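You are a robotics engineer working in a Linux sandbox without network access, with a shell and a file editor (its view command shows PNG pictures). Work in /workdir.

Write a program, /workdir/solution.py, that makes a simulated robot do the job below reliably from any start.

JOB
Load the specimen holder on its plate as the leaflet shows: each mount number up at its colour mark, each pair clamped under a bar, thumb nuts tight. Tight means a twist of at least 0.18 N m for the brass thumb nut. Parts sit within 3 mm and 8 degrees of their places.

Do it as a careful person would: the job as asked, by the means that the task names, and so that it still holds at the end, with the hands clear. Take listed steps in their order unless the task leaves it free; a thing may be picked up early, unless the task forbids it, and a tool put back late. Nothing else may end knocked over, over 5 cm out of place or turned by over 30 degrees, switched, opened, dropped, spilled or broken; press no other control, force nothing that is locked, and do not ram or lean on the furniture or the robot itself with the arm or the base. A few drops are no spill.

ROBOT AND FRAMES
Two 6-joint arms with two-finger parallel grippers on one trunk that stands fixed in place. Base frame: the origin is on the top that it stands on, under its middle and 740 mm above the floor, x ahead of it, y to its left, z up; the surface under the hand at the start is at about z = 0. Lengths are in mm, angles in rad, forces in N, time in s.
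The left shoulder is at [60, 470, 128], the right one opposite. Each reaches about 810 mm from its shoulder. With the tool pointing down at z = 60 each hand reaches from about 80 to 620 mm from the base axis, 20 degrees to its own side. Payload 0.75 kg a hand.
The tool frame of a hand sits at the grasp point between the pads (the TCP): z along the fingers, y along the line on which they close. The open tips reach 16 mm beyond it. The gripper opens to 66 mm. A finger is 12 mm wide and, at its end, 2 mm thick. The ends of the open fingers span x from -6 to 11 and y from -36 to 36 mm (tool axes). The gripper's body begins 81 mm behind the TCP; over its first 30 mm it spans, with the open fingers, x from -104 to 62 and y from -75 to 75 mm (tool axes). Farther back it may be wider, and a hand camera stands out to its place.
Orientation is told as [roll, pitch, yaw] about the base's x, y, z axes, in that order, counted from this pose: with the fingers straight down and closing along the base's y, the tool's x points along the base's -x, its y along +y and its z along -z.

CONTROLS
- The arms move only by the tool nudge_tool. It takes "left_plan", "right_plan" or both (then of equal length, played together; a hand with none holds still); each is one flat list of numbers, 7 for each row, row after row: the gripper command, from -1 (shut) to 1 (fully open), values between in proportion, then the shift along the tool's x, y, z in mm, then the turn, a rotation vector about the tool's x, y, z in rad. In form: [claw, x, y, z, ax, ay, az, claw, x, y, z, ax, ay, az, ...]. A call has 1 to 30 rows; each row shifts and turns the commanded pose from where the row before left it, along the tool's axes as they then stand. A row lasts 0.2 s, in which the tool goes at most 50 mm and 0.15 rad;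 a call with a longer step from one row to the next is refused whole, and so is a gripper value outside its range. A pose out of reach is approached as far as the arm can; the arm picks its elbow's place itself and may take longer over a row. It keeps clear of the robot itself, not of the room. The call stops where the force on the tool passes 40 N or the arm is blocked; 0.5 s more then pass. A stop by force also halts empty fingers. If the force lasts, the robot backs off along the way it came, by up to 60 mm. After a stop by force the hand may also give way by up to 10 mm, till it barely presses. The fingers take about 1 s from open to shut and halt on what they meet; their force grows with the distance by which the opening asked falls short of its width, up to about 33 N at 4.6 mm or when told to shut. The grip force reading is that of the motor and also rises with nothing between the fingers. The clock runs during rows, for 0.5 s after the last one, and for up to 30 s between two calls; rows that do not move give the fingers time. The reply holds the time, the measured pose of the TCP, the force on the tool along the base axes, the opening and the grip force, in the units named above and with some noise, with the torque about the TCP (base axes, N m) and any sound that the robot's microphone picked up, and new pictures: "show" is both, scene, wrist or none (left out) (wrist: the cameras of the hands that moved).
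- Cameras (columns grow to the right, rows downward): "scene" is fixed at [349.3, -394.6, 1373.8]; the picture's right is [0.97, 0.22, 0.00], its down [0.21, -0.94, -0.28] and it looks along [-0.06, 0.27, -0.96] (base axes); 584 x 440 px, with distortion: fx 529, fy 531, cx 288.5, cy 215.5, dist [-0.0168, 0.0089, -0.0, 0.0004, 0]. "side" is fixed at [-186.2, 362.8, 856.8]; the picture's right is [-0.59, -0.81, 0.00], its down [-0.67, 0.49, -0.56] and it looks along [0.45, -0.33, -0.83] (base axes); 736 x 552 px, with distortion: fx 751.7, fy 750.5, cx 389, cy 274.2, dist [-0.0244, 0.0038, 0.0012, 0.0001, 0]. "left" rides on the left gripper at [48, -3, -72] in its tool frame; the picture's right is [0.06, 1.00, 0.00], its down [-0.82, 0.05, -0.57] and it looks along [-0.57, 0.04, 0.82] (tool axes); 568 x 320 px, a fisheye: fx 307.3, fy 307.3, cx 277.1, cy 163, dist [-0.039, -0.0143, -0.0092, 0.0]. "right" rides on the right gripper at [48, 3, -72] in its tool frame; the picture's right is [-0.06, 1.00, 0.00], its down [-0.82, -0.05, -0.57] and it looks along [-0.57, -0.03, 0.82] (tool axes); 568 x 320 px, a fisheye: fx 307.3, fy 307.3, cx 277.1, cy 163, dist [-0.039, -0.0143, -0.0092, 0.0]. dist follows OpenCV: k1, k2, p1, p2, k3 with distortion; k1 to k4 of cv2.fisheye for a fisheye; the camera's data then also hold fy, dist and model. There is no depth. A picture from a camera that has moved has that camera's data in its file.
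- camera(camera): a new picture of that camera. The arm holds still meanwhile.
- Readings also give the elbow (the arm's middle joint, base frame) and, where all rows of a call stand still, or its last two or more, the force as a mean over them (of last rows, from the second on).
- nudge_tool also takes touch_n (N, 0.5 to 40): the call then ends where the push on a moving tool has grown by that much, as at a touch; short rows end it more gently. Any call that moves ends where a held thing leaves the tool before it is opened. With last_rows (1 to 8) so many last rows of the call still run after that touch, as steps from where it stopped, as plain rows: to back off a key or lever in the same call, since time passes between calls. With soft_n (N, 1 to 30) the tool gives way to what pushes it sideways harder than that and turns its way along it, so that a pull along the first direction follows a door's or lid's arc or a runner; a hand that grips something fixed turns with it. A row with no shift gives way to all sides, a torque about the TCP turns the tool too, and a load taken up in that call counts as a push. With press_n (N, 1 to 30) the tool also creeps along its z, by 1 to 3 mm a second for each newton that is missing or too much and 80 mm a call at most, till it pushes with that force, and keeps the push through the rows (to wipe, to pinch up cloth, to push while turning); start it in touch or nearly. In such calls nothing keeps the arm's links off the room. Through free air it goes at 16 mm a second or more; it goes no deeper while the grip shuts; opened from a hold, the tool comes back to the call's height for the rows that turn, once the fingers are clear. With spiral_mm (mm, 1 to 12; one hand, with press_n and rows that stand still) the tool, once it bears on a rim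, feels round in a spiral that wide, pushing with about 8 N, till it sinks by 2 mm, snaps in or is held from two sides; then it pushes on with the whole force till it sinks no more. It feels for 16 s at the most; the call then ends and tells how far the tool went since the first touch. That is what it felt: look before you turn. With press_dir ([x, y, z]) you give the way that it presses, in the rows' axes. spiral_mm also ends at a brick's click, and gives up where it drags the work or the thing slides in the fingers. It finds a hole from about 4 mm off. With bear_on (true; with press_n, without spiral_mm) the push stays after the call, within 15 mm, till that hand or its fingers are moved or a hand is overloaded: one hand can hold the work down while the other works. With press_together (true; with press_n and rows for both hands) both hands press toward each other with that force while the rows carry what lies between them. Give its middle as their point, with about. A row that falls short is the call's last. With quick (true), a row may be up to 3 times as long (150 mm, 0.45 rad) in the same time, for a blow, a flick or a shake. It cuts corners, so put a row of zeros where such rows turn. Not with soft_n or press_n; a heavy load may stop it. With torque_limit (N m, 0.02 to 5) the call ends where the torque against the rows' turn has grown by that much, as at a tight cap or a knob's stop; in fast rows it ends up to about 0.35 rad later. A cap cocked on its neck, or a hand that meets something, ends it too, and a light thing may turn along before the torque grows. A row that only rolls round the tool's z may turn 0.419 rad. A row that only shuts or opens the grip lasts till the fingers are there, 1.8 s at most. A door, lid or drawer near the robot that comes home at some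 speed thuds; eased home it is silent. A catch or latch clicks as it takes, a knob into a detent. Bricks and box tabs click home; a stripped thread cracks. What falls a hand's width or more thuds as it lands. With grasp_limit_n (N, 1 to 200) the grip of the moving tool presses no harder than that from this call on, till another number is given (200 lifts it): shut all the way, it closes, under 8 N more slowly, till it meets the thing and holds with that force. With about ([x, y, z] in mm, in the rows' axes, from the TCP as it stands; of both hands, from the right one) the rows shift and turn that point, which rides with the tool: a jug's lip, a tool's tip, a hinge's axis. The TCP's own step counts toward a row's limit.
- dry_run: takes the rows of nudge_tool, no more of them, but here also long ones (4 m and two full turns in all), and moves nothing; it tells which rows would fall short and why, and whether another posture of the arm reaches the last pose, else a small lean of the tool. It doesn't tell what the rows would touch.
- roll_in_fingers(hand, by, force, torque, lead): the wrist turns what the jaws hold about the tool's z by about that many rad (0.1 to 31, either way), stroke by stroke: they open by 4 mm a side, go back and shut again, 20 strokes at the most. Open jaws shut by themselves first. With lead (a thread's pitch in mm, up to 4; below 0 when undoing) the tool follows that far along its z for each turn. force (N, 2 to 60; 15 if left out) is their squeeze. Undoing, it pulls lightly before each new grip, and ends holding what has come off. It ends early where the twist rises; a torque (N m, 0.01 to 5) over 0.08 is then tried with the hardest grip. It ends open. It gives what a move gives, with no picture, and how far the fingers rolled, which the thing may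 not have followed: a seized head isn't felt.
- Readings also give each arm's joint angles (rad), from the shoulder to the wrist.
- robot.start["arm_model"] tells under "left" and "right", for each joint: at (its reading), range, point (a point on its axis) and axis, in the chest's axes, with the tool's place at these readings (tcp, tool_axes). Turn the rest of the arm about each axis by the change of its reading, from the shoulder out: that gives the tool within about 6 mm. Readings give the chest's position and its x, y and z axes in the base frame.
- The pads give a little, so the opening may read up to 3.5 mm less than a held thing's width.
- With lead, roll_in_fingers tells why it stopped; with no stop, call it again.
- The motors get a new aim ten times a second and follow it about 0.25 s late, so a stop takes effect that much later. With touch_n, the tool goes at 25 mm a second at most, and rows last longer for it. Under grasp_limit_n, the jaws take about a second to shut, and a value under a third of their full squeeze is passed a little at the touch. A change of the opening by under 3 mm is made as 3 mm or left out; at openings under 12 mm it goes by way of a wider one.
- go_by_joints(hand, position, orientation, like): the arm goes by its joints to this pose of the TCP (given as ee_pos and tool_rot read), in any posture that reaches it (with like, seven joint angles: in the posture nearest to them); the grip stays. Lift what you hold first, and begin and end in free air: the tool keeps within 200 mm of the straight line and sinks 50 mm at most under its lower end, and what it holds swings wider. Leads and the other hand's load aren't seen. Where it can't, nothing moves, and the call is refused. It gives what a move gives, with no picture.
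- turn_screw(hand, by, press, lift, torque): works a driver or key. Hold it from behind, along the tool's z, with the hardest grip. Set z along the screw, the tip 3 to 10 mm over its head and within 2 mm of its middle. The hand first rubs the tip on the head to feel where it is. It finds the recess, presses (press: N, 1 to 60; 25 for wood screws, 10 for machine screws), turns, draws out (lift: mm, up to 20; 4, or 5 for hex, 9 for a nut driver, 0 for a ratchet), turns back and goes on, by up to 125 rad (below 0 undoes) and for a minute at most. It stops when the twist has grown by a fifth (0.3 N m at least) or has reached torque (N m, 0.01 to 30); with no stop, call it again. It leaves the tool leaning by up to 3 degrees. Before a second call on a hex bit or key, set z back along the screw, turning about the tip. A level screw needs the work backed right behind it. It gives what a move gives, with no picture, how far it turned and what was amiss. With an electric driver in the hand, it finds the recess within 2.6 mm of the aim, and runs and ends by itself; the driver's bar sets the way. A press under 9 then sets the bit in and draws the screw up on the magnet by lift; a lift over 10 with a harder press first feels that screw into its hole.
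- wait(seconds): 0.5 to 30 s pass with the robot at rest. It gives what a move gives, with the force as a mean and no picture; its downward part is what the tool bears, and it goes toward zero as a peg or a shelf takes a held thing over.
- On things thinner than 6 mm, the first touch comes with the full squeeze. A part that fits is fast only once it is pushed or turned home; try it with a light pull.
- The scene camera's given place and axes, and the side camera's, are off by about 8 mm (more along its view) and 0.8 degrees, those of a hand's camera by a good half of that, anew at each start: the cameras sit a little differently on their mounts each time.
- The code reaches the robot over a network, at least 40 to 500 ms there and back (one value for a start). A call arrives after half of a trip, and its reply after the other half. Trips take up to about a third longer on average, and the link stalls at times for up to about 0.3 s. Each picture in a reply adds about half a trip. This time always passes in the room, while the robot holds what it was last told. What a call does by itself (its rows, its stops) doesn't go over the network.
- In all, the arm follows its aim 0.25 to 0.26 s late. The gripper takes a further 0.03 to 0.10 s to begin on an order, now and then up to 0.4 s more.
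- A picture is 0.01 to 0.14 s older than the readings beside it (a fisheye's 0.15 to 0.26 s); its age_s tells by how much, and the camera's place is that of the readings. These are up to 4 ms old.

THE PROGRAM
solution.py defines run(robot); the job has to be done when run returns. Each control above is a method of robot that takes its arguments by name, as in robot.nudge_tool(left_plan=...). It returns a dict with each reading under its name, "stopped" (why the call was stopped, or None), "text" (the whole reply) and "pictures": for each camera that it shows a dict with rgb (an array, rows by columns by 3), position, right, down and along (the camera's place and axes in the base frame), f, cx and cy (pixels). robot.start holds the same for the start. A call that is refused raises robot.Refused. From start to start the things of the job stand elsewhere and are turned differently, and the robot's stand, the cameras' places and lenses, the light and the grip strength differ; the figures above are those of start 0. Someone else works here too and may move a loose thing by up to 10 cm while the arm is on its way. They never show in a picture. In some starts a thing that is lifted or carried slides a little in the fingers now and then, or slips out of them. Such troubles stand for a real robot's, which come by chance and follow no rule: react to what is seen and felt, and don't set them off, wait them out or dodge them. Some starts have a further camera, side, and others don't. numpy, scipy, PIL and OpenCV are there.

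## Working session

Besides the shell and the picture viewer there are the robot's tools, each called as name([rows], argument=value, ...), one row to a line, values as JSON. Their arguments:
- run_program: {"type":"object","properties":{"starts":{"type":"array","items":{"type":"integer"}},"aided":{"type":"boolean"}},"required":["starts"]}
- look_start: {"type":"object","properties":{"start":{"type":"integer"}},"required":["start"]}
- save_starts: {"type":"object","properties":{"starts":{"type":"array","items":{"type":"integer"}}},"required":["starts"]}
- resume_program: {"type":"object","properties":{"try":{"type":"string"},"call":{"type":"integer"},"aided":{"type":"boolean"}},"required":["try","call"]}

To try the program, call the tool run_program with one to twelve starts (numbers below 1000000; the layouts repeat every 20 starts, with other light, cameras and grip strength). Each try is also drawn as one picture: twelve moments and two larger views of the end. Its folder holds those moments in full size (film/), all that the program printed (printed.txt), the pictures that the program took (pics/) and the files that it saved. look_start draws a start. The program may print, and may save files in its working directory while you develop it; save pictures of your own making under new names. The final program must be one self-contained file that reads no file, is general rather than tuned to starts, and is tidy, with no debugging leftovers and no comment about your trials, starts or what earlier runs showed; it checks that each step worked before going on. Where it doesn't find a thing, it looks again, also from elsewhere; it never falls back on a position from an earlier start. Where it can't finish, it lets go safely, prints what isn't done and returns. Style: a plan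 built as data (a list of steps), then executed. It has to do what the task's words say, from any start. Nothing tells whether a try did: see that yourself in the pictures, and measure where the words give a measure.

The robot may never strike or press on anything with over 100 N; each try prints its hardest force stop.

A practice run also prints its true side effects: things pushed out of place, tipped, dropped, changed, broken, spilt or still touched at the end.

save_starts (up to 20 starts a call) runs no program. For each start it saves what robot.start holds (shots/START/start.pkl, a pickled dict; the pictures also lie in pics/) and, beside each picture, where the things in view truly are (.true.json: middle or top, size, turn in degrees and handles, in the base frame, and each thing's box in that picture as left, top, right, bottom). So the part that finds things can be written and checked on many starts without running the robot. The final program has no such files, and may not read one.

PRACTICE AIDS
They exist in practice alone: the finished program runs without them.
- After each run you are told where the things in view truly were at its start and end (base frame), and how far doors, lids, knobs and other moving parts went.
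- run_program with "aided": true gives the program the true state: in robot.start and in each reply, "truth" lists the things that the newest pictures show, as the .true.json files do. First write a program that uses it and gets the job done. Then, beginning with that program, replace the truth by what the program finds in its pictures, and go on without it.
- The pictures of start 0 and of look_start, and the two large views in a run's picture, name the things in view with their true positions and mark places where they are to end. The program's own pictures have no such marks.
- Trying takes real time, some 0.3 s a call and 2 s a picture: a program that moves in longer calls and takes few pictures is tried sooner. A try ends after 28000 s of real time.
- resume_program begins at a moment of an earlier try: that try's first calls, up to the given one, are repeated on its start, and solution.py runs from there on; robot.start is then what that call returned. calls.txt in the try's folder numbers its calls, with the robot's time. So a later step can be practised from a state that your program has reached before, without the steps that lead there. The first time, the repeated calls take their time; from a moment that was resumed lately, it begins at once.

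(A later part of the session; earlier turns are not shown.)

```bash
cd /workdir && cat src/c_arm.py
```

```text
# ---------------------------------------------------------------- arms

class Trouble(Exception):
    """Something did not go as meant."""


class NoWay(Trouble):
    """A move was not begun, for want of reach or room."""


OPEN, TIP = 66.0, 15.0
GRAIN = np.repeat([0.1, 0.01 * DEG], 3)  # the smallest steps that a row holds


def on_finger(side, opening, points):
    """Tool coordinates of points whose y counts outward from a finger's pad."""
    return (np.array(points, float) + Y * opening / 2) * (1, side, 1)


def finger_edges(opening):
    ends = [(8.35, 2, 15), (13.6, 14.2, -12), (8.35, 0.1, 15), (-1.7, 0, 15), (-1.7, 0, 15), (-15.9, 3.95, -25)]
    pairs = np.vstack([on_finger(side, opening, ends) for side in (-1, 1)]).reshape(-1, 2, 3)
    return np.vstack([line(a, b, 1.5) for a, b in pairs])


def finger_outline(side, opening):
    """What a finger and its knuckle hide from the hand's camera."""
    return on_finger(side, opening, [(8.35, 0, 15), (8.35, 2, 15), (14.5, 16.2, -16.5), (25, 9, -41), (25, 90, -41),
                                     (-30, 90, -75), (-34, 6, -75), (-1.7, 0, 15)])


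@cache
def hand_points(opening, stroke=0.0):
    """Points that fill the fingers, as each closes by the stroke, and on the knuckles, the camera and the body."""
    finger = [(x, y, TIP + 1 - s) for s in (0, 4, 8, 12, 17, 23, 30, 40)
              for x in np.linspace(-3 - 0.36 * s, 9 + 0.2 * s, 5) for y in np.linspace(-stroke, 2.5 + 0.45 * s, 4)]
    knuckle = list(itertools.product((-20, 2, 25), (10, 26, 42), (-32, -55)))
    camera = list(itertools.product((30, 70), (-22, 22), (-60,)))
    body = list(itertools.product(np.linspace(-104, 62, 7), np.linspace(-75, 75, 5), (-81, -130)))
    return np.vstack([on_finger(side, opening, finger + knuckle) for side in (-1, 1)] + [camera, body])


def given_pose(picture):
    return from_axes(picture['position'], [picture['right'], picture['down'], picture['along']])


def lever(point, pivot):
    """How a pose at point changes when it is shifted and turned about the pivot."""
    J = np.eye(6)
    J[:3, 3:] = np.cross(np.eye(3), point - pivot).T
    return J


class Linkage:
    """An arm's six joints in the base frame."""

    def __init__(self, start, side):
        model = start['arm_model'][side]
        live = [i for i, axis in enumerate(model['axis']) if np.any(axis)]
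        chest = np.array(start[side + '_ee_pos']) - model['tcp']
        self.at, self.range = np.array(model['at'])[live], np.array(model['range'])[live]
        self.points, self.axes = np.array(model['point'])[live] + chest, unit(np.array(model['axis'])[live])
        self.tool = from_axes(chest + model['tcp'], model['tool_axes'])
        self.roll_sense = np.sign(self.axes[5] @ self.tool[:3, 2])
        self.length = np.linalg.norm(np.diff(self.points[[1, 2, 4]], axis=0), axis=1).sum()

    def forward(self, q):
        """The tool's pose, its Jacobian and the joints' places."""
        T, points, axes = np.eye(4), [], []
        for point, axis, turn in zip(self.points, self.axes, q - self.at):
            points.append(apply(T, point))
            axes.append(T[:3, :3] @ axis)
            R = rot(axis * turn)
            T = T @ pose(point - R @ point, R)
        T, points = T @ self.tool, np.array(points)
        return T, np.c_[np.cross(axes, T[:3, 3] - points), axes].T, points

    def inverse(self, T, q):
        """The joint angles for a tool pose, found from q on, or None."""
        weight = np.array([1, 1, 1, 200, 200, 200])
        for _ in range(30):
            here, J, _ = self.forward(q)
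            miss, J = gap(T, here) * weight, J * weight[:, None]
            if np.abs(miss).max() < 0.01:
                return q
            step = np.linalg.solve(J.T @ J + np.eye(6), J.T @ miss)
            q = q + step * min(1, 0.5 / (np.abs(step).max() + 1e-9))
        return None


class Arm:
    """An arm that is moved by true poses in the work's frame and learns its own errors from its camera."""

    def __init__(self, robot, side):
        self.robot, self.side, self.links = robot, side, Linkage(robot.start, side)
        self.q = self.links.at.copy()
        self.aim = self.q.copy()
        self.opening, self.reply = robot.start[side + '_finger_gap'], robot.start
        self.grip = OPEN
        self.offsets, self.base = np.zeros(6), np.eye(4)
        self.mount = self.given_mount = inv(self.links.tool) @ given_pose(robot.start['pictures'][side])
        self.rough_base, self.sightings, self.finger_sightings = self.base, [], []
        self.in_vain = []  # tool poses at which it has tried to take something and failed

    # -- where things are

    def tool_at(self, q):
        return self.base @ self.links.forward(q + self.offsets)[0]

    @property
    def tool(self):
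        return self.tool_at(self.q)

    def span(self, T):
        """The line from the shoulder to the wrist, with the tool at T."""
        return apply(T @ inv(self.links.tool), self.links.points[4]) - apply(self.base, self.links.points[1])

    def stretch(self, T):
        """The share of the arm's length that a tool pose takes."""
        return np.linalg.norm(self.span(T)) / self.links.length

    def drawn_in(self, T):
        """The tool pose, moved level toward the shoulder as far as the arm needs."""
        span = self.span(T)
        most = np.sqrt(max((0.992 * self.links.length) ** 2 - span[2] ** 2, 0))
        return shifted(T, -unit(span * (1, 1, 0)) * max(0, np.linalg.norm(span[:2]) - most))

    def climb(self, T, height):
        """Poses from T up to a height: straight up, and at last toward the shoulder if the wrist needs that."""
        rise = max(0, height - T[2, 3])
        inward = -unit(self.span(T) * (1, 1, 0))
        poses = [shifted(T, Z * min(rise, 60))] + [shifted(T, Z * rise + inward * way) for way in range(0, 201, 20)]
        reached = (i for i in range(1, len(poses)) if self.reaches(poses[i]))
        top = next(reached, 1)
        return poses[:1] * bool(top > 1 and self.reaches(poses[0])) + [poses[top]]

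    def reaches(self, T, near=None):
        return self.joints_for(self.drawn_in(T), 1, near) is not None

    def joints_for(self, T, stretch=0.98, near=None):
        """Joint readings that put the tool at T with room to spare, or None."""
        links = self.links
        q = links.inverse(inv(self.base) @ T, links.at if near is None else near) if self.stretch(T) < stretch else None
        if q is None:
            return None
        q = wrap(q - self.offsets)
        within = np.all((q > links.range[:, 0] + 0.06) & (q < links.range[:, 1] - 0.06))
        return q if within and abs(q[3]) < 1.7 and q[4] > 0.4 else None  # a straight wrist would whirl round

    # -- calibration

    def picture(self):
        """A new view from the hand's camera, placed by the joints' readings."""
        picture = self.robot.camera(camera=self.side)['pictures'][self.side]
        self.q = self.links.inverse(given_pose(picture) @ inv(self.given_mount), self.q)
        view = View(picture, self.tool @ self.mount)
        for side in (-1, 1):
            view.cover(apply(self.tool, finger_outline(side, self.opening)))
        return view

    def sight_fingers(self):
        """Finds how the camera sits on the hand from the edges of the empty fingers."""
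        view = View(self.robot.camera(camera=self.side)['pictures'][self.side], self.mount)
        E = finger_edges(self.opening)
        if not self.finger_sightings:
            tried = []
            for z in range(-24, 25, 4):
                view.T = shifted(self.given_mount, Z * z)
                score, shift = view.slide(E, 45)
                tips = Z * TIP
                moved_tips = view.eye + view.ray(view.pixels(tips) + shift) * np.linalg.norm(tips - view.eye)
                tried.append((score, shifted(view.T, tips - moved_tips)))
            view.T = max(tried, key=lambda t: t[0])[1]
        match = fit(view, E, view, self.given_mount, spread(6, 0.5), (8, 6, 4, 3, 2, 2))
        if match.share > 0.5:
            self.finger_sightings.append((view.T, softened(match.information, 0.25, 0.3)))
            self.calibrate()
        return match.share > 0.5

    def learn(self, view, match):
        self.sightings.append((self.q, view.T, softened(match.information, 0.4, 0.1)))
        self.calibrate()
        view.T = self.tool @ self.mount

    def calibrate(self):
        """Fits the joints' offsets, the base's place and the camera's mount to all that the camera has seen."""
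        blocks = np.split(np.eye(18), 3)
        for _ in range(3):
            terms = [(blocks[0], -self.offsets, np.diag(1 / np.square(np.array([2, 1.5, 1.5, 3, 3, 3]) * DEG))),
                     (blocks[1], gap(self.rough_base, self.base), spread(np.array([20, 20, 5]), np.array([0.5, 0.5, 2]))),
                     (blocks[2], gap(self.given_mount, self.mount), spread(6, 0.5))]
            terms += [(blocks[2], gap(T, self.mount), L) for T, L in self.finger_sightings]
            for q, T, L in self.sightings:
                tool, J, _ = self.links.forward(q + self.offsets)
                tool = self.base @ tool
                camera = tool @ self.mount
                J = np.c_[lever(camera[:3, 3], tool[:3, 3]) @ np.kron(np.eye(2), self.base[:3, :3]) @ J,
                          lever(camera[:3, 3], self.base[:3, 3]), np.kron(np.eye(2), tool[:3, :3])]
                terms.append((J, gap(T, camera), L))
            x, weights = np.zeros(18), np.ones(len(terms))
            for _ in range(3):
                x = np.linalg.solve(sum(w * J.T @ L @ J for w, (J, r, L) in zip(weights, terms)),
                                    sum(w * J.T @ L @ r for w, (J, r, L) in zip(weights, terms)))
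                weights[3:] = [1 / (1 + (r - J @ x) @ L @ (r - J @ x) / 30) for J, r, L in terms[3:]]
            self.offsets = self.offsets + x[:6]
            self.base, self.mount = nudged(self.base, x[6:12]), nudged(self.mount, x[12:])

    # -- moving

    def read(self, reply):
        self.reply, self.opening = reply, reply[self.side + '_finger_gap']
        roll, pitch, yaw = reply[self.side + '_tool_rot']
        T = pose(reply[self.side + '_ee_pos'], rot(Z * yaw) @ rot(Y * pitch) @ rot(X * roll) @ DOWN)
        angles = np.delete(reply[self.side + '_joint angles'], 2)
        q = self.links.inverse(T, angles)
        self.q = angles if q is None else q

    def send(self, steps):
        """Plays steps: shifts and turns in the tool's axes."""
        for i in range(0, len(steps), 30):
            plan = [float(v) for step in steps[i:i + 30] for v in (2 * self.grip / OPEN - 1, *step)]
            reply = self.robot.nudge_tool(**{self.side + '_plan': plan})
            self.read(reply)
            if reply['stopped'] or 'out of reach' in reply['text']:
                self.aim = self.q.copy()
                raise Trouble(f'the {self.side} arm was stopped ({reply["stopped"] or "out of reach"})')

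    def path(self, goals, pace, start=None):
        """Joint readings, one set a row, along straight lines from the start (or from here) through the goals."""
        poses = [self.tool if start is None else start, *goals]
        marks = [self.q if T is poses[0] and start is None else self.joints_for(self.drawn_in(T), 1) for T in poses]
        if any(q is None for q in marks):
            raise NoWay(f'the {self.side} arm does not reach')
        joints = []
        for q, end, begin, goal in zip(marks, marks[1:], poses, goals):
            way = gap(goal, begin)
            turn = max(np.linalg.norm(way[3:]), abs(end[5] - q[5]) - abs(end[0] - q[0]))
            n = int(1.5 * max(np.linalg.norm(way[:3]) / pace, turn / 0.11)) + 1
            for t in np.arange(1, n + 1) / n:
                t = t * t * (3 - 2 * t)
                between = q + t * (end - q)
                T = self.drawn_in(pose(begin[:3, 3] + t * way[:3], self.tool_at(between)[:3, :3]))
                straight = self.links.inverse(inv(self.base) @ T, between + self.offsets)
                joints.append(between if straight is None else straight - self.offsets)
        return joints

    def play(self, q):
        """How far friction lets each joint rest from its aim; the shoulder's grows with the reach."""
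        points = self.links.forward(q)[2]
        return np.array([2.4, 0.03 * np.linalg.norm((points[4] - points[1])[:2]), 6.5, 2.5, 3, 3]) * 1e-3

    def steer(self, aims):
        """Sends the joints' aims through these values, a row each."""
        aimed, steps = self.links.forward(self.aim)[0], []
        for aim in aims:
            goal = self.links.forward(aim)[0]
            way = gap(goal, aimed)
            for left in range(int(max(np.linalg.norm(way[:3]) / 49, np.linalg.norm(way[3:]) / 0.148)) + 1, 0, -1):
                step = gap(inv(aimed) @ goal, np.eye(4)) / left
                steps.append(np.round(step / GRAIN) * GRAIN)
                aimed = aimed @ nudged(np.eye(4), steps[-1])
        self.aim = aims[-1]
        self.send(steps)

    def drive(self, joints, trust):
        """Sends the joints through these readings, and leads each of them by its play.

        In free air, where the joints come to rest shows where they are aimed; trust weighs that.
        """
        here, lead, aims = self.q, np.zeros(6), []
        for q in joints:
            play = self.play(q)
            here, lead = q, np.clip(lead + 5 * (q - here), -play, play)
            aims.append(here + lead)
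        self.steer(aims + aims[-1:])
        self.aim = self.aim + trust * (self.q - here)

    def move(self, *goals, pace=35.0, trust=None):
        far = np.linalg.norm(goals[-1][:3, 3] - self.tool[:3, 3])
        self.drive(self.path(goals, pace), min(0.5 + far / 200, 1) if trust is None else trust)

    def settle(self, goal, within):
        """Corrects the tool's pose a few times, till it is that near the goal."""
        for _ in range(4):
            miss = gap(goal, self.tool)
            if np.linalg.norm(miss[:3] * (1, 1, 0.6)) < within and np.linalg.norm(miss[3:]) < 1.2 * DEG:
                break
            self.move(goal)

    def wiggle(self, radius):
        """Lets the wrist take the tool round in a spiral of that radius, and back to its middle."""
        turns = [polar(radius / 210 * min(1, k / 6), k * np.pi / 4)[:2] for k in range(1, 16)]
        self.steer([self.aim + np.r_[0, 0, 0, turn, 0] for turn in turns] + [self.aim] * 2)

    @property
    def wrist(self):
        """How far the hand is rolled about its own z."""
        return self.links.roll_sense * self.q[5]

    @property
    def twist(self):
        """The torque that works against a roll to the right."""
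        return -self.links.forward(self.q)[0][:3, 2] @ self.reply[self.side + '_torque']

    def roll(self, to, pace=0.41):
        """Rolls the hand about its own z."""
        turn = to - self.links.roll_sense * self.aim[5]
        n = int(abs(turn) / pace) + 1
        self.aim = self.aim + np.r_[np.zeros(5), self.links.roll_sense * turn]
        self.send([np.r_[np.zeros(5), turn / n]] * n)

        self.grip = opening
        self.send([np.zeros(6)] * 2)

    def retreat(self):
        """Draws the hand back along its fingers, as far as it will go."""
        poses = (self.tool @ pose(-way * Z) for way in (32, 24, 16, 8))
        self.move(next((T for T in poses if self.reaches(T)), self.tool), pace=8)

    def back_off(self, opening):
        """Sets the grip and retreats, whatever stops either of the two."""
        with suppress(Trouble):
            self.set_grip(opening)
        with suppress(Trouble):
            self.retreat()


def softened(information, shift, turn):
    """The information that is left when a pose is also uncertain by that much (mm, degrees)."""
    floor = spread(shift, turn)
    return floor - floor @ np.linalg.solve(information + floor, floor)
```

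```bash
cd /workdir && cat src/d_parts.py
```

```text
# ---------------------------------------------------------------- finding the parts

# Tests on a colour's logarithms against the board's wood: red over green, blue over green, and brightness.
TINTS = {
    'red': lambda r, b, l: (r > 0.62) & (b > -0.6),
    'green': lambda r, b, l: (r < -0.35) & (b < np.minimum(0.4, -0.3 - r)),
    'black': lambda r, b, l: (abs(r + 0.25) < 0.2) & (b > 0.2) & (b < 0.9) & (l < 0.1) | (l < -2.1) & (abs(r) < 0.45),
    'brass': lambda r, b, l: (b < -0.52) & (r > -0.4) & (r < 0.8) & (l > -3.6) | (l > -0.3) & (r < -0.2) & (b < 0.25),
    'steel': lambda r, b, l: (abs(r + 0.3) < 0.25) & (b > 0.25) & (b < 0.9) & (l > -1.2),
}
STOCK = {('disc', 'steel'): 1, ('bar', 'black'): 3, ('mount', 'red'): 2, ('mount', 'green'): 2,
         ('mount', 'black'): 2, ('nut', 'brass'): 3}
LIKENESS = {'disc': 0.57, 'mount': 0.72, 'bar': 0.7, 'nut': 0.67}  # the least score of a true find
WOOD = np.array([(x, y, BOARD_TOP) for x in range(-112, 116, 8) for y in range(-392, 393, 8)])
LEAFLET = Thing('leaflet', Shape([box(40, 213, -20, 330, (40, 0))]), pose((127, 0, 0), rot(Y * 36 * DEG)))


def in_sight(view, P, things, margin):
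    shown = view.shows(P)
    for thing in things:
        shown[shown] = ~thing.hides(P[shown], view.eye, margin)
    return shown


def wood_colour(view, things):
    """The logarithm of the board's colour in this view, or None if it shows too little of it."""
    P = WOOD[(np.abs(WOOD[:, :2]).max(1) > PLATE_HALF + 12) & (np.linalg.norm(WOOD - view.eye, axis=1) < 350)]
    P = P[in_sight(view, P, [BOARD], -0.3) & in_sight(view, P, things, 3)]
    return np.median(np.log(view.sample(view.pixels(P[None]))[0] + 0.003), axis=0) if len(P) > 30 else None


def shades(view, P):
    """The colours at points, in the terms of TINTS."""
    red, green, blue = np.moveaxis(np.log(view.sample(view.pixels(P)) + 0.003) - view.wood, -1, 0)
    return np.array([red - green, blue - green, (red + green + blue) / 3])


def tinted(view, P, colour):
    """Which of the points (an array of rows of them) show that colour."""
    return TINTS[colour](*shades(view, P))


def inside(view, thing, others):
    """A row of points that show a thing, from just inside its edges."""
    return (thing.p + 0.78 * (edges_in(view, [thing], others)[:, :3] - thing.p))[None]


def has_colour(view, thing, others):
    """Whether a thing shows its colour and, if it is the disc, its marks where they belong."""
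    if thing.kind == 'disc':
        patch = np.array(list(itertools.product((-3, 0, 3), (-7, 0, 7), (DISC_TOP,))))
        shares = []
        for colour in ('red', 'green'):
            P = apply(thing.T @ flat(polar(60, MARKS[colour]), MARKS[colour]), patch)
            P = P[in_sight(view, P, others, 1) & in_sight(view, P, [thing], -0.3)]
            if len(P) > 3:
                shares.append(tinted(view, P[None], colour).mean())
        return bool(shares) and np.mean(shares) > 0.5
    P = inside(view, thing, others)
    least = 0.22 if thing.colour == 'brass' else 0.4  # a gleam may whiten most of a nut
    return P.size > 0 and tinted(view, P, thing.colour).mean() > least


def beside(view, E, mm):
    """Far points on the lines of sight that pass edge samples at that distance, on either side."""
    rays = E[:, :3] - view.eye
    aside = mm * unit(np.cross(rays, E[:, 3:]))
    return view.eye + 1.5 * np.vstack([rays + aside, rays - aside])


def stands_out(view, thing, others):
    """Whether a thing's colour ends at its outline."""
    P = beside(view, edges_in(view, [thing], others), 4)
    P = P[in_sight(view, P, [thing, *others], 2)]
    if len(P) == 0:
        return True
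    own = np.median(shades(view, inside(view, thing, others))[:, 0], axis=1)
    return np.all(np.abs(shades(view, P[None])[:, 0].T - own) < (0.22, 0.35, 0.9), axis=1).mean() < 0.3


def is_double(view, thing, others):
    """Whether a thing is only the likeness of another one of its colour that lies behind it."""
    P = view.eye + 1.5 * (inside(view, thing, others)[0] - view.eye)
    return np.any([t.hides(P, view.eye, 1) for t in others if t.colour == thing.colour], axis=0).mean() > 0.65


def is_reversed(view, mount, others):
    """Whether the view shows a mount's number where its steel face was thought to be, or the other way round."""
    facing, angles = unit(view.eye - mount.p) @ mount.T[:3, 2], np.arange(24) * np.pi / 12
    P = apply(mount.T, [[polar(r, a, 11 * np.sign(facing)) for a in angles] for r in (4.5, 5.5, 6.5, 12)])
    if abs(facing) < 0.25 or not in_sight(view, P[2], others, 1).all():
        return False
    shade = np.log(view.sample(view.pixels(P)) + 0.02)
    strip = np.abs(np.exp(2j * angles) @ shade[:3].mean(0)).max() / len(angles)
    inset = np.abs(shade[:3].mean((0, 1)) - np.median(shade[3], axis=0)).max()
    return strip > 0.1 if facing < 0 else strip < 0.05 and inset > 0.15


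def exposure(view, thing, others):
    """The share of a thing's outline that the view shows."""
    return len(edges_in(view, [thing], others)) / len(thing.edges_from(view.eye))


def align(view, thing, others, trust, expected=None, reaches=(5, 4, 3)):
    """Moves a thing to where the view shows it and tells how well it fits there."""
    expected = thing.T if expected is None else expected
    fit(view, edges_in(view, [thing], others), thing, expected, trust, reaches)
    E, faint = edges_in(view, [thing], others), False
    if thing.colour == 'black':  # its edges hardly show against itself or other black things
        dark = [t for t in (thing, *others) if t.colour == 'black']
        faint = np.any([t.hides(beside(view, E, 1), view.eye, 0) for t in dark], axis=0).reshape(2, -1).all(0)
    return fit(view, E, thing, expected, trust, (3, 2, 2), faint)


def slid(view, thing, pixels):
    """The thing's pose after a move at its own height by which its picture moves so far."""
    return shifted(thing.T, view.onto(view.pixels(thing.p) + pixels, thing.p[2]) - thing.p)


class Relief:
    """The heights of upright things on a grid over the bench; low and high allow for a cell of doubt sideways."""
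    CELL, SIZE = 2.0, np.array([300, 560])
    GRID = np.dstack([CELL * (np.moveaxis(np.indices(SIZE), 0, -1) - SIZE / 2), np.zeros(SIZE)])

    def __init__(self, things, under=None):
        self.top = np.zeros(self.SIZE) if under is None else under.top.copy()
        for thing in things:
            (x0, y0), (x1, y1) = np.transpose(self.cells(thing.p + np.outer((-1, 1), [thing.shape.radius + 4] * 3)))
            top = self.top[x0:x1, y0:y1]
            top[:] = np.maximum(top, thing.top_under(self.GRID[x0:x1, y0:y1].reshape(-1, 3)).reshape(top.shape))
        self.low, self.high = cv2.erode(self.top, np.ones((3, 3))), cv2.dilate(self.top, np.ones((3, 3)))

    def cells(self, P):
        return tuple(np.moveaxis(np.clip(np.round(P[..., :2] / self.CELL + self.SIZE / 2), 0, self.SIZE - 1).astype(int), -1, 0))

    def clearance(self, P):
        """How far a set of points (or each of several sets) is above the ground."""
        return np.min(P[..., 2] - self.low[self.cells(P)], axis=-1)

    def carries(self, P, centre, within):
        """Whether a set of points (or each of several sets) touches the ground on all sides of its centre."""
        touching = P[..., 2] - self.high[self.cells(P)] < within
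        outward = (P - centre[..., None, :]) @ np.array([polar(1, a) for a in np.arange(8) * np.pi / 4]).T
        return np.all(np.any(touching[..., None] & (outward > -1), axis=-2), axis=-1)


BARE = Relief([BOARD, RACKS])


def squared(thing):
    """The thing's pose, turned the short way onto a side on which it can lie."""
    up = thing.T[2, :3]
    sides = {'disc': [Z], 'bar': [Z, -Z, Y, -Y]}.get(thing.kind, [Z, -Z, unit(up * (1, 1, 0))])
    side = thing.T[:3, :3] @ max(sides, key=lambda side: side @ up)
    return pose(thing.p, rot(unit(np.cross(side, Z)) * np.arccos(min(1, side[2]))) @ thing.T[:3, :3])


def lies_flat(thing):
    return np.linalg.norm(gap(squared(thing), thing.T)) < 2.5 * DEG


FLAT = spread(np.array([6, 6, 0.25]), np.array([0.05, 0.05, 10]))
TILTED, FREE = spread(np.array([6, 6, 0.7]), 10), spread(np.array([6, 6, 5]), 10)


def rest_flat(view, thing, ground, others):
    """The fits of a thing that lies squarely on each level along the line of sight that would carry it."""
    thing = thing.at(squared(thing))
    body, pixel = thing.points - thing.p, view.pixels(thing.p)
    centres = np.array([view.onto(pixel, z - body[:, 2].min()) for z in range(0, 76, 3)])
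    fits = []
    for level in np.unique(ground.low[ground.cells(centres[:, None] + body)].max(1)):
        there = thing.at(pose(view.onto(pixel, level - body[:, 2].min()), thing.T[:3, :3]))
        if ground.clearance(there.points) > -1 and ground.carries(there.points, there.p, 1.5):
            there.score = align(view, there, others, FLAT).quality
            fits += [there] * bool(ground.carries(there.points, there.p, 1.5))
    return fits


def rest_tilted(view, thing, ground, others):
    """The fit of a thing at its tilt, moved along the line of sight till the ground carries it, if it can."""
    shifts = np.array(sorted(range(-14, 15), key=abs))[:, None] * unit(thing.p - view.eye)
    P = thing.points + shifts[:, None]
    carried = (ground.clearance(P) > -0.5) & ground.carries(P, thing.p + shifts, 2)
    thing = thing.at(shifted(thing.T, shifts[carried.argmax()]))
    thing.score = align(view, thing, others, TILTED).quality - (0.08 if carried.any() else 0.22)
    return thing


def rested(view, thing, ground, others):
    """A loose thing fitted to the view so that it rests on something, with the score of that fit."""
    fits = rest_flat(view, thing, ground, others) if lies_flat(thing) else []
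    if not any(t.score > 0.82 for t in fits):
        free = thing.at(max(fits, key=lambda t: t.score, default=thing).T)
        align(view, free, others, FREE, reaches=(9, 7, 5, 4, 3) if thing.kind == 'disc' else (5, 4, 3))
        if np.linalg.norm(gap(squared(free), free.T)) < 15 * DEG:
            fits += rest_flat(view, free, ground, others)
        fits.append(rest_tilted(view, free, ground, others))
    return max(fits, key=lambda t: t.score)


def is_real(view, thing, ground, others, leniency):
    """Whether a fitted thing is more than a chance likeness."""
    print_behind = LEAFLET.hides(view.eye + 2 * (thing.p - view.eye)[None], view.eye, 0)[0]
    return (thing.score + leniency > LIKENESS[thing.kind] + 0.08 * print_behind and has_colour(view, thing, others)
            and (thing.score > 0.8 or stands_out(view, thing, others))
            and min(ground.clearance(thing.points), LEAFLET.distance(thing.points).min()) > -3.5)


def is_sure(thing):
    return thing.score > LIKENESS[thing.kind] + 0.05 and not thing.doubted


def postures(kind):
    """The ways in which a part may lie, roughly: the usual ones, then the others."""
    def turned(step, tilts, axis=Y, period=360):
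        return [rot(Z * a * DEG) @ rot(axis * t * DEG) for t in tilts for a in range(0, period, step)]
    return {'disc': [turned(6, [0])],
            'bar': [turned(10, [0], period=180), turned(10, [90], X, 180) + turned(12, [20, 40]) + turned(12, [40], X)],
            'mount': [[np.eye(3)], turned(30, [25, 55]) + turned(20, [90], period=180)],
            'nut': [[np.eye(3)], turned(30, [30, 60, 120, 150]) + turned(20, [90]) + [rot(Y * np.pi)]]}[kind]


def recognise(view, kind, colour, pixel, ground, others, leniency):
    """The part of that sort which the view shows near the pixel, or None."""
    found = []
    for rank, turns in enumerate(postures(kind)):
        tried = []
        for R in turns:
            thing = Thing(kind, SHAPES[kind], pose(view.onto(pixel, 25), R), colour)
            for _ in range(2):
                thing.T = pose(view.onto(pixel, thing.p[2] - 0.7 * ground.clearance(thing.points)), R)
            span = int(4 + 0.55 * thing.shape.radius * view.f[0] / np.linalg.norm(thing.p - view.eye))
            E = edges_in(view, [thing])
            if len(E) > 25:
                score, shift = view.slide(E, min(span, 44))
                tried.append((score / len(E) ** 0.5, thing.at(slid(view, thing, shift))))
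        for _, thing in sorted(tried, key=lambda t: -t[0])[:3 + 5 * rank]:
            thing = rested(view, thing, ground, others)
            whole = exposure(view, thing, []) > (0.7 if lies_flat(thing) or kind == 'disc' else 0.85)
            if (whole and exposure(view, thing, others) > 0.5 and is_real(view, thing, ground, others, leniency)
                    and not is_double(view, thing, others)):
                found.append(thing)
        if any(thing.score > LIKENESS[kind] + 0.1 for thing in found):
            break
    return max(found, key=lambda thing: thing.score, default=None)


def blobs(view, kind, colour, hiding):
    """Pixels at the middles of patches of that colour and about the size of that part, on the board and round it."""
    size = {'disc': 100, 'bar': 22}.get(kind, 26)
    x, y = np.meshgrid(np.arange(-260, 230, 2.0), np.arange(-250, 251, 2.0) + np.clip(view.eye[1], -280, 280))
    P = np.dstack([x, y, np.full_like(x, 22)])
    near = np.hypot(x - view.eye[0], y - view.eye[1]) < 1.2 * (view.eye[2] - 22)
    near[near] = view.shows(P[near])
    near &= tinted(view, P, colour)
    near[near] = in_sight(view, P[near], hiding, 2)
    density, around = (cv2.GaussianBlur(near.astype(np.float32), (0, 0), size / k) for k in (7, 3))
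    density -= 0.6 * around
    peaks = (density > 0.25) & (density >= cv2.dilate(density, np.ones((int(size / 2) | 1,) * 2)))
    patches, spots = cv2.connectedComponents(near.astype(np.uint8))[1], []
    for peak in np.argwhere(peaks)[np.argsort(-density[peaks])]:
        p, patch = P[tuple(peak)], P[patches == patches[tuple(peak)]]
        if kind == 'bar' and len(patch) < 500:
            p = patch.mean(0)
        if all(np.linalg.norm(p - other) > size / 2 for other in spots):
            spots.append(p)
    return [view.pixels(p) for p in spots[:10]]
```

```bash
cd /workdir && cat src/e_station.py
```

```text
# ---------------------------------------------------------------- the station

SIDES = {'left': 1, 'right': -1}
BENCH = Thing('bench', Shape([box(2000, 2000, -100, 0)]), np.eye(4))
UNSEEN = Thing('unseen', Shape([box(2000, 2000, -100, BOARD_TOP + 22)]
                               + [box(2000, 1000, -100, 62, (0, side * 1415)) for side in (-1, 1)]), np.eye(4))

# Looks over an arm's own half of the board, from which it also learns its errors:
# x, y toward its own side, height, yaw toward its own side, lean (mm, degrees).
LESSONS = [(-30, 60, 190, 0, 0), (-30, 60, 160, -85, 0), (-60, 60, 110, -40, -18), (-40, 55, 130, 60, 15),
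           (0, 200, 150, 90, 0), (0, 300, 150, 90, 0), (0, 390, 150, 90, 0), (-30, 330, 120, -20, -12)]


def gaze(p, height, yaw, lean=0.0, angle=24 * DEG):
    """The tool pose from which the hand's camera sees p, `height` beyond the grasp point, between the fingers."""
    return hand_pose(p, yaw, lean) @ pose(((72 + height) * np.tan(angle) - 48, 0, -height))


def find_board(picture):
    """Where the robot's base stands in the work's frame, by a fixed camera's picture, or None."""
    given = given_pose(picture)
    view = View(picture, shifted(given, -320 * X))
    wide = itertools.product((-60, 60), range(-240, 241, 120), range(-12, 13, 3))
    search_camera(view, [BOARD], [lambda T, s=s: flat((s[0], s[1], 0), s[2] * DEG) @ T for s in wide], 44)
    close = itertools.product((-30, 0, 30), (-1.5, 0, 1.5))
    search_camera(view, [BOARD], [lambda T, s=s: flat(Z * s[0], s[1] * DEG) @ T for s in close], 10)
    match = locate_camera(view, [BOARD], [], spread(60, 3))
    if match.hits < 200:
        return None
    board = given @ inv(view.T)
    return inv(flat(board[:3, 3] * (1, 1, 0), yaw_of(board)))


def search_hand_camera(view, things, wide):
    """Finds a hand camera's pose from far off."""
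    rolled = lambda shift, roll: lambda T: shifted(T, shift) @ flat((0, 0, 0), roll * DEG)
    places = (-25, 0, 25) if wide else (0,)
    search_camera(view, things, [rolled((x, y, z), roll) for x in places for y in places
                                 for z in (-16, 0, 16) for roll in range(-8, 9, 2)], 44)
    search_camera(view, things, [rolled((x, y, z), roll) for x in (-8, 0, 8) for y in (-8, 0, 8)
                                 for z in (-7, 0, 7) for roll in (-1.2, 0, 1.2)], 20)
    return locate_camera(view, things, [], spread(15, 5), (8, 6, 5, 4, 4))


class Station:
    """The arms, and what is known of the things on the bench."""

    def __init__(self, robot):
        self.robot, self.arms = robot, {side: Arm(robot, side) for side in SIDES}
        self.loose, self.placed, self.wood, self.last_seen = [], [], {}, {}
        self.held = self.hold = None  # the part in a hand and its pose in the tool's frame
        self.busy = set(SIDES)
        self.in_view = []  # the loose parts that the last look showed
        self.leniency = 0.0  # toward poor likenesses; it grows when a search is in vain
        self.lost = None  # a part that has to be found again, where it was last

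    # -- getting about

    def obstacles(self):
        """All that is in the way; first the two things that are too tall to pass over."""
        mast = Thing('mast', Shape([cylinder(65, 0, 1500)]), self.arms['left'].base)
        return [LEAFLET, mast, BENCH, BOARD, RACKS] + self.placed + self.loose

    def room(self, P, without=None):
        """How near the points come to each obstacle."""
        return np.array([t.distance(P).min() for t in self.obstacles() if t is not without])

    def travel(self, arm, goal):
        """Takes the hand up, across and down to the goal, no higher than the things on the way ask for."""
        if self.busy - {arm.side}:
            self.park(self.arms[(self.busy - {arm.side}).pop()])
        self.busy.add(arm.side)
        self.cross(arm, goal)

    def cross(self, arm, goal):
        start, P = arm.tool, hand_points(max(arm.grip, arm.opening))
        if self.held:
            P = np.vstack([P, apply(self.hold, self.held.shape.points)])
        far = np.linalg.norm(gap(goal, start)[:3])
        margins = np.full(len(self.obstacles()), 9 + min(9, far / 35))
        margins[:2] = np.min([margins] + [self.room(apply(T, P)) - 2 for T in (start, goal)], axis=0)[:2]
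        for by_the_middle, height in itertools.product((False, True), range(50, 300, 6)):
            up, down = arm.climb(start, height), arm.climb(goal, height)[::-1] + [goal]
            middle = shifted(down[0], (up[-1][:3, 3] - down[0][:3, 3]) / 2)
            middle[0, 3] = -50
            over = [middle] * by_the_middle + down[:1]
            swept = np.vstack([apply(arm.tool_at(q), P) for q in arm.path(over, 18, up[-1])])
            if UNSEEN.distance(swept).min() > margins[-1] and np.all(self.room(swept) > margins):
                break
        else:
            raise NoWay(f'the {arm.side} hand finds no free way')
        joints = arm.path(up, 14) + arm.path(over, 35, up[-1]) + arm.path(down[1:], 14, down[0])
        arm.drive(joints, min(0.5 + far / 200, 1))
        log('  crossed', round(far), height, gap(arm.tool, goal)[:3])  #dev

    def park(self, arm):
        self.cross(arm, arm.base @ hand_pose((80, 270 * SIDES[arm.side], 220)))
        self.busy.discard(arm.side)

    def visit(self, arm, T):
        """Takes the empty hand to a pose to look from, if it can be there."""
        P = apply(T, hand_points(OPEN))
        if arm.joints_for(T) is None or min(self.room(P).min(), UNSEEN.distance(P).min()) < 15:
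            return False
        arm.grip = OPEN
        with suppress(NoWay):
            self.travel(arm, T)
            return True
        return False

    # -- looking

    def look(self, arm):
        """Takes a picture with a hand and brings all that it shows up to date."""
        view, others, self.in_view = arm.picture(), self.placed + self.loose, []
        if self.held:
            self.sight_held(arm, view)
            others = others + [self.held]
        if len(arm.sightings) < 3:
            match = search_hand_camera(view, [BOARD], wide=not arm.sightings)
        else:
            match = locate_camera(view, [BOARD], others, spread(2.5, 0.6), (7, 5, 4))
        predicted = arm.tool @ arm.mount
        log('  look', arm.side, match.hits, round(match.share, 2), gap(view.T, predicted)[:3], gap(view.T, predicted)[3:] / DEG)  #dev
        if match.share > 0.6 and match.hits > (40 if len(arm.sightings) >= 3 else 70):
            arm.learn(view, match)
        view.T = arm.tool @ arm.mount
        if self.held:
            self.held.T = arm.tool @ self.hold
        wood = wood_colour(view, others)
        view.wood = self.wood[arm.side] = self.wood.get(arm.side) if wood is None else wood
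        if len(arm.sightings) >= 3 and view.wood is not None:
            ground = Relief(self.placed, BARE)
            self.track(view, ground)
            self.detect(view, ground)
            for thing in self.in_view:
                if thing.kind == 'mount' and is_reversed(view, thing, self.others(thing)):
                    log('   reversed', thing.colour, thing.p, truth(thing))  #dev
                    thing.T = thing.T @ pose(R=DOWN)
        return view

    def others(self, thing=None):
        return [t for t in self.placed + self.loose + [self.held] if t and t is not thing]

    def known(self, sort):
        return [t for t in self.others() if t.sort == sort]

    def track(self, view, ground):
        """Refits the loose parts in view, and forgets those that are no longer there."""
        for thing in list(self.loose):
            others = self.others(thing)
            shown = exposure(view, thing, others)
            if np.linalg.norm(thing.p - view.eye) > 260 or shown < (0.35 if thing.kind == 'disc' else 0.6):
                continue
            fitted, coloured = rested(view, thing, ground, others), has_colour(view, thing, others)
            real = is_real(view, fitted, ground, others, self.leniency + 0.08)
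            if coloured and not (real and is_sure(fitted)):
                anew = recognise(view, *thing.sort, view.pixels(thing.p), ground, others, self.leniency)
                if anew and (not real or anew.score > fitted.score + 0.04):
                    fitted, real = anew, True
            if real:
                thing.take_over(fitted)
                self.in_view.append(thing)
            elif shown > 0.75 and not (coloured and is_sure(thing)):
                log('   forget', thing.kind, thing.colour, thing.p, round(fitted.score, 2))  #dev
                self.forget(thing)
            else:
                thing.score -= 0.06

    def forget(self, thing):
        self.loose.remove(thing)
        self.last_seen[thing.sort] = thing.p

    def detect(self, view, ground):
        """Looks for parts of the sorts of which not all are surely known."""
        for sort, count in STOCK.items():
            if sum(t not in self.loose or is_sure(t) for t in self.known(sort)) >= count:
                continue
            explained = lambda: [t for t in self.others() if t.colour == sort[1] and (t not in self.loose or t in self.in_view)]
            for pixel in blobs(view, *sort, [LEAFLET] + explained()):
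                if not any(t.hides(view.onto(pixel, 0)[None], view.eye, 0)[0] for t in explained() if t in self.loose):
                    sure = [t for t in self.others() if t not in self.loose or t in self.in_view and is_sure(t)]
                    self.note(recognise(view, *sort, pixel, ground, sure, self.leniency))
            for thing in sorted(self.known(sort), key=lambda t: (t in self.loose, t.doubted, -t.score))[count:]:
                self.loose.remove(thing)

    def note(self, thing):
        """Takes in a new find, in the place of any poorer ones that it overlaps."""
        merit = lambda t: np.inf if t not in self.loose + [thing] else t.score - LIKENESS[t.kind] + (t.kind == 'disc')
        in_pocket = lambda t: t in self.loose and 'disc' in (t.kind, thing.kind) and np.linalg.norm(t.p - thing.p) < 60
        rivals = [t for t in self.others() if thing and (t.distance(thing.points).min() < -3.5 or in_pocket(t))]
        if thing and all(merit(t) < merit(thing) for t in rivals):
            log('   found', *thing.sort, thing.p, round(tilt_of(thing.T) / DEG), round(thing.score, 2))  #dev
            same = next((t for t in rivals if t.sort == thing.sort), thing)
            same.take_over(thing)
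            self.loose = [t for t in self.loose if t not in rivals] + [same]
            self.in_view = [t for t in self.in_view if t not in rivals] + [same]

    def sight_held(self, arm, view):
        """Measures how the held part sits between the fingers."""
        expected = arm.tool @ self.hold
        fits = []
        for slip in (0, 1):
            trust = spread(np.array([0.8, 0.5, 0.4 + 3 * slip]), np.array([1, 1.5 + 5 * slip, 1.5]), arm.tool[:3, :3])
            thing = self.held.at(expected)
            if slip:
                thing.T = slid(view, thing, view.slide(edges_in(view, [thing]), 24)[1])
            thing.score = align(view, thing, [], trust, expected).quality - 0.06 * slip
            fits.append(thing)
        best = max(fits, key=lambda t: t.score)
        log('   loose', gap(inv(arm.tool) @ fits[1].T, self.hold)[:3], gap(inv(arm.tool) @ fits[1].T, self.hold)[3:] / DEG, true_gap(self.held.at(expected), arm.tool))  #dev
        log('   held', [round(t.score, 2) for t in fits], gap(inv(arm.tool) @ best.T, self.hold)[:3], gap(inv(arm.tool) @ best.T, self.hold)[3:] / DEG, 'at', (inv(arm.tool) @ best.T)[:3, 3])  #dev
        if best.score > 0.5:
            self.hold = inv(arm.tool) @ best.T
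        self.held.T = arm.tool @ self.hold

    def get_bearings(self):
        """Finds the board, and lets each arm look over its half of it."""
        base = None
        for picture in (self.robot.start['pictures'].get(name) for name in ('scene', 'side')):
            base = find_board(picture) if base is None and picture else base
        if base is None:
            raise Trouble('the work board is not to be seen')
        for arm in self.arms.values():
            arm.base = arm.rough_base = base
        for side, arm in self.arms.items():
            for x, y, height, yaw, lean in LESSONS:
                if self.visit(arm, gaze((x, y * SIDES[side], 20), height, yaw * SIDES[side] * DEG, lean * DEG)):
                    if len(arm.finger_sightings) < 2:
                        arm.sight_fingers()
                    self.look(arm)
            if len(arm.sightings) < 4 or not arm.finger_sightings:
                raise Trouble(f'the {side} hand cannot get its bearings')

    def search(self, near, found):
        """Looks round, from near a point outward, till found() holds."""
        grid = [np.array([x, y, 20.0]) for x in (-150, -50, 50) for y in range(-450, 451, 90)]
        grid.sort(key=lambda p: np.linalg.norm(p - near))
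        looks = [(near, 110, yaw) for yaw in (0, 90, -90)] + [(p, 150, yaw) for yaw in (0, 90, -90) for p in grid]
        for p, height, yaw in looks:
            if found():
                return
            for arm in sorted(self.arms.values(), key=lambda arm: -p[1] * SIDES[arm.side] - 80 * (arm.side in self.busy)):
                if self.visit(arm, gaze(p, height, yaw * SIDES[arm.side] * DEG)):
                    self.look(arm)
                    break
        if not found():
            self.leniency = min(self.leniency + 0.05, 0.1)
            raise Trouble('it is not to be seen')

    def find(self, sort):
        """The loose parts of a sort; if one was lost, or none is surely known, the hands first look for it."""
        loose = lambda: [t for t in self.known(sort) if t in self.loose]
        if self.lost:
            lost, self.lost = self.lost, None
            self.search(lost.p * (1, 1, 0) + 20 * Z, lambda: len(self.known(lost.sort)) == STOCK[lost.sort])
        self.search(self.last_seen.get(sort, 20 * Z), lambda: not all(t.doubted for t in loose()))
        return loose()
```

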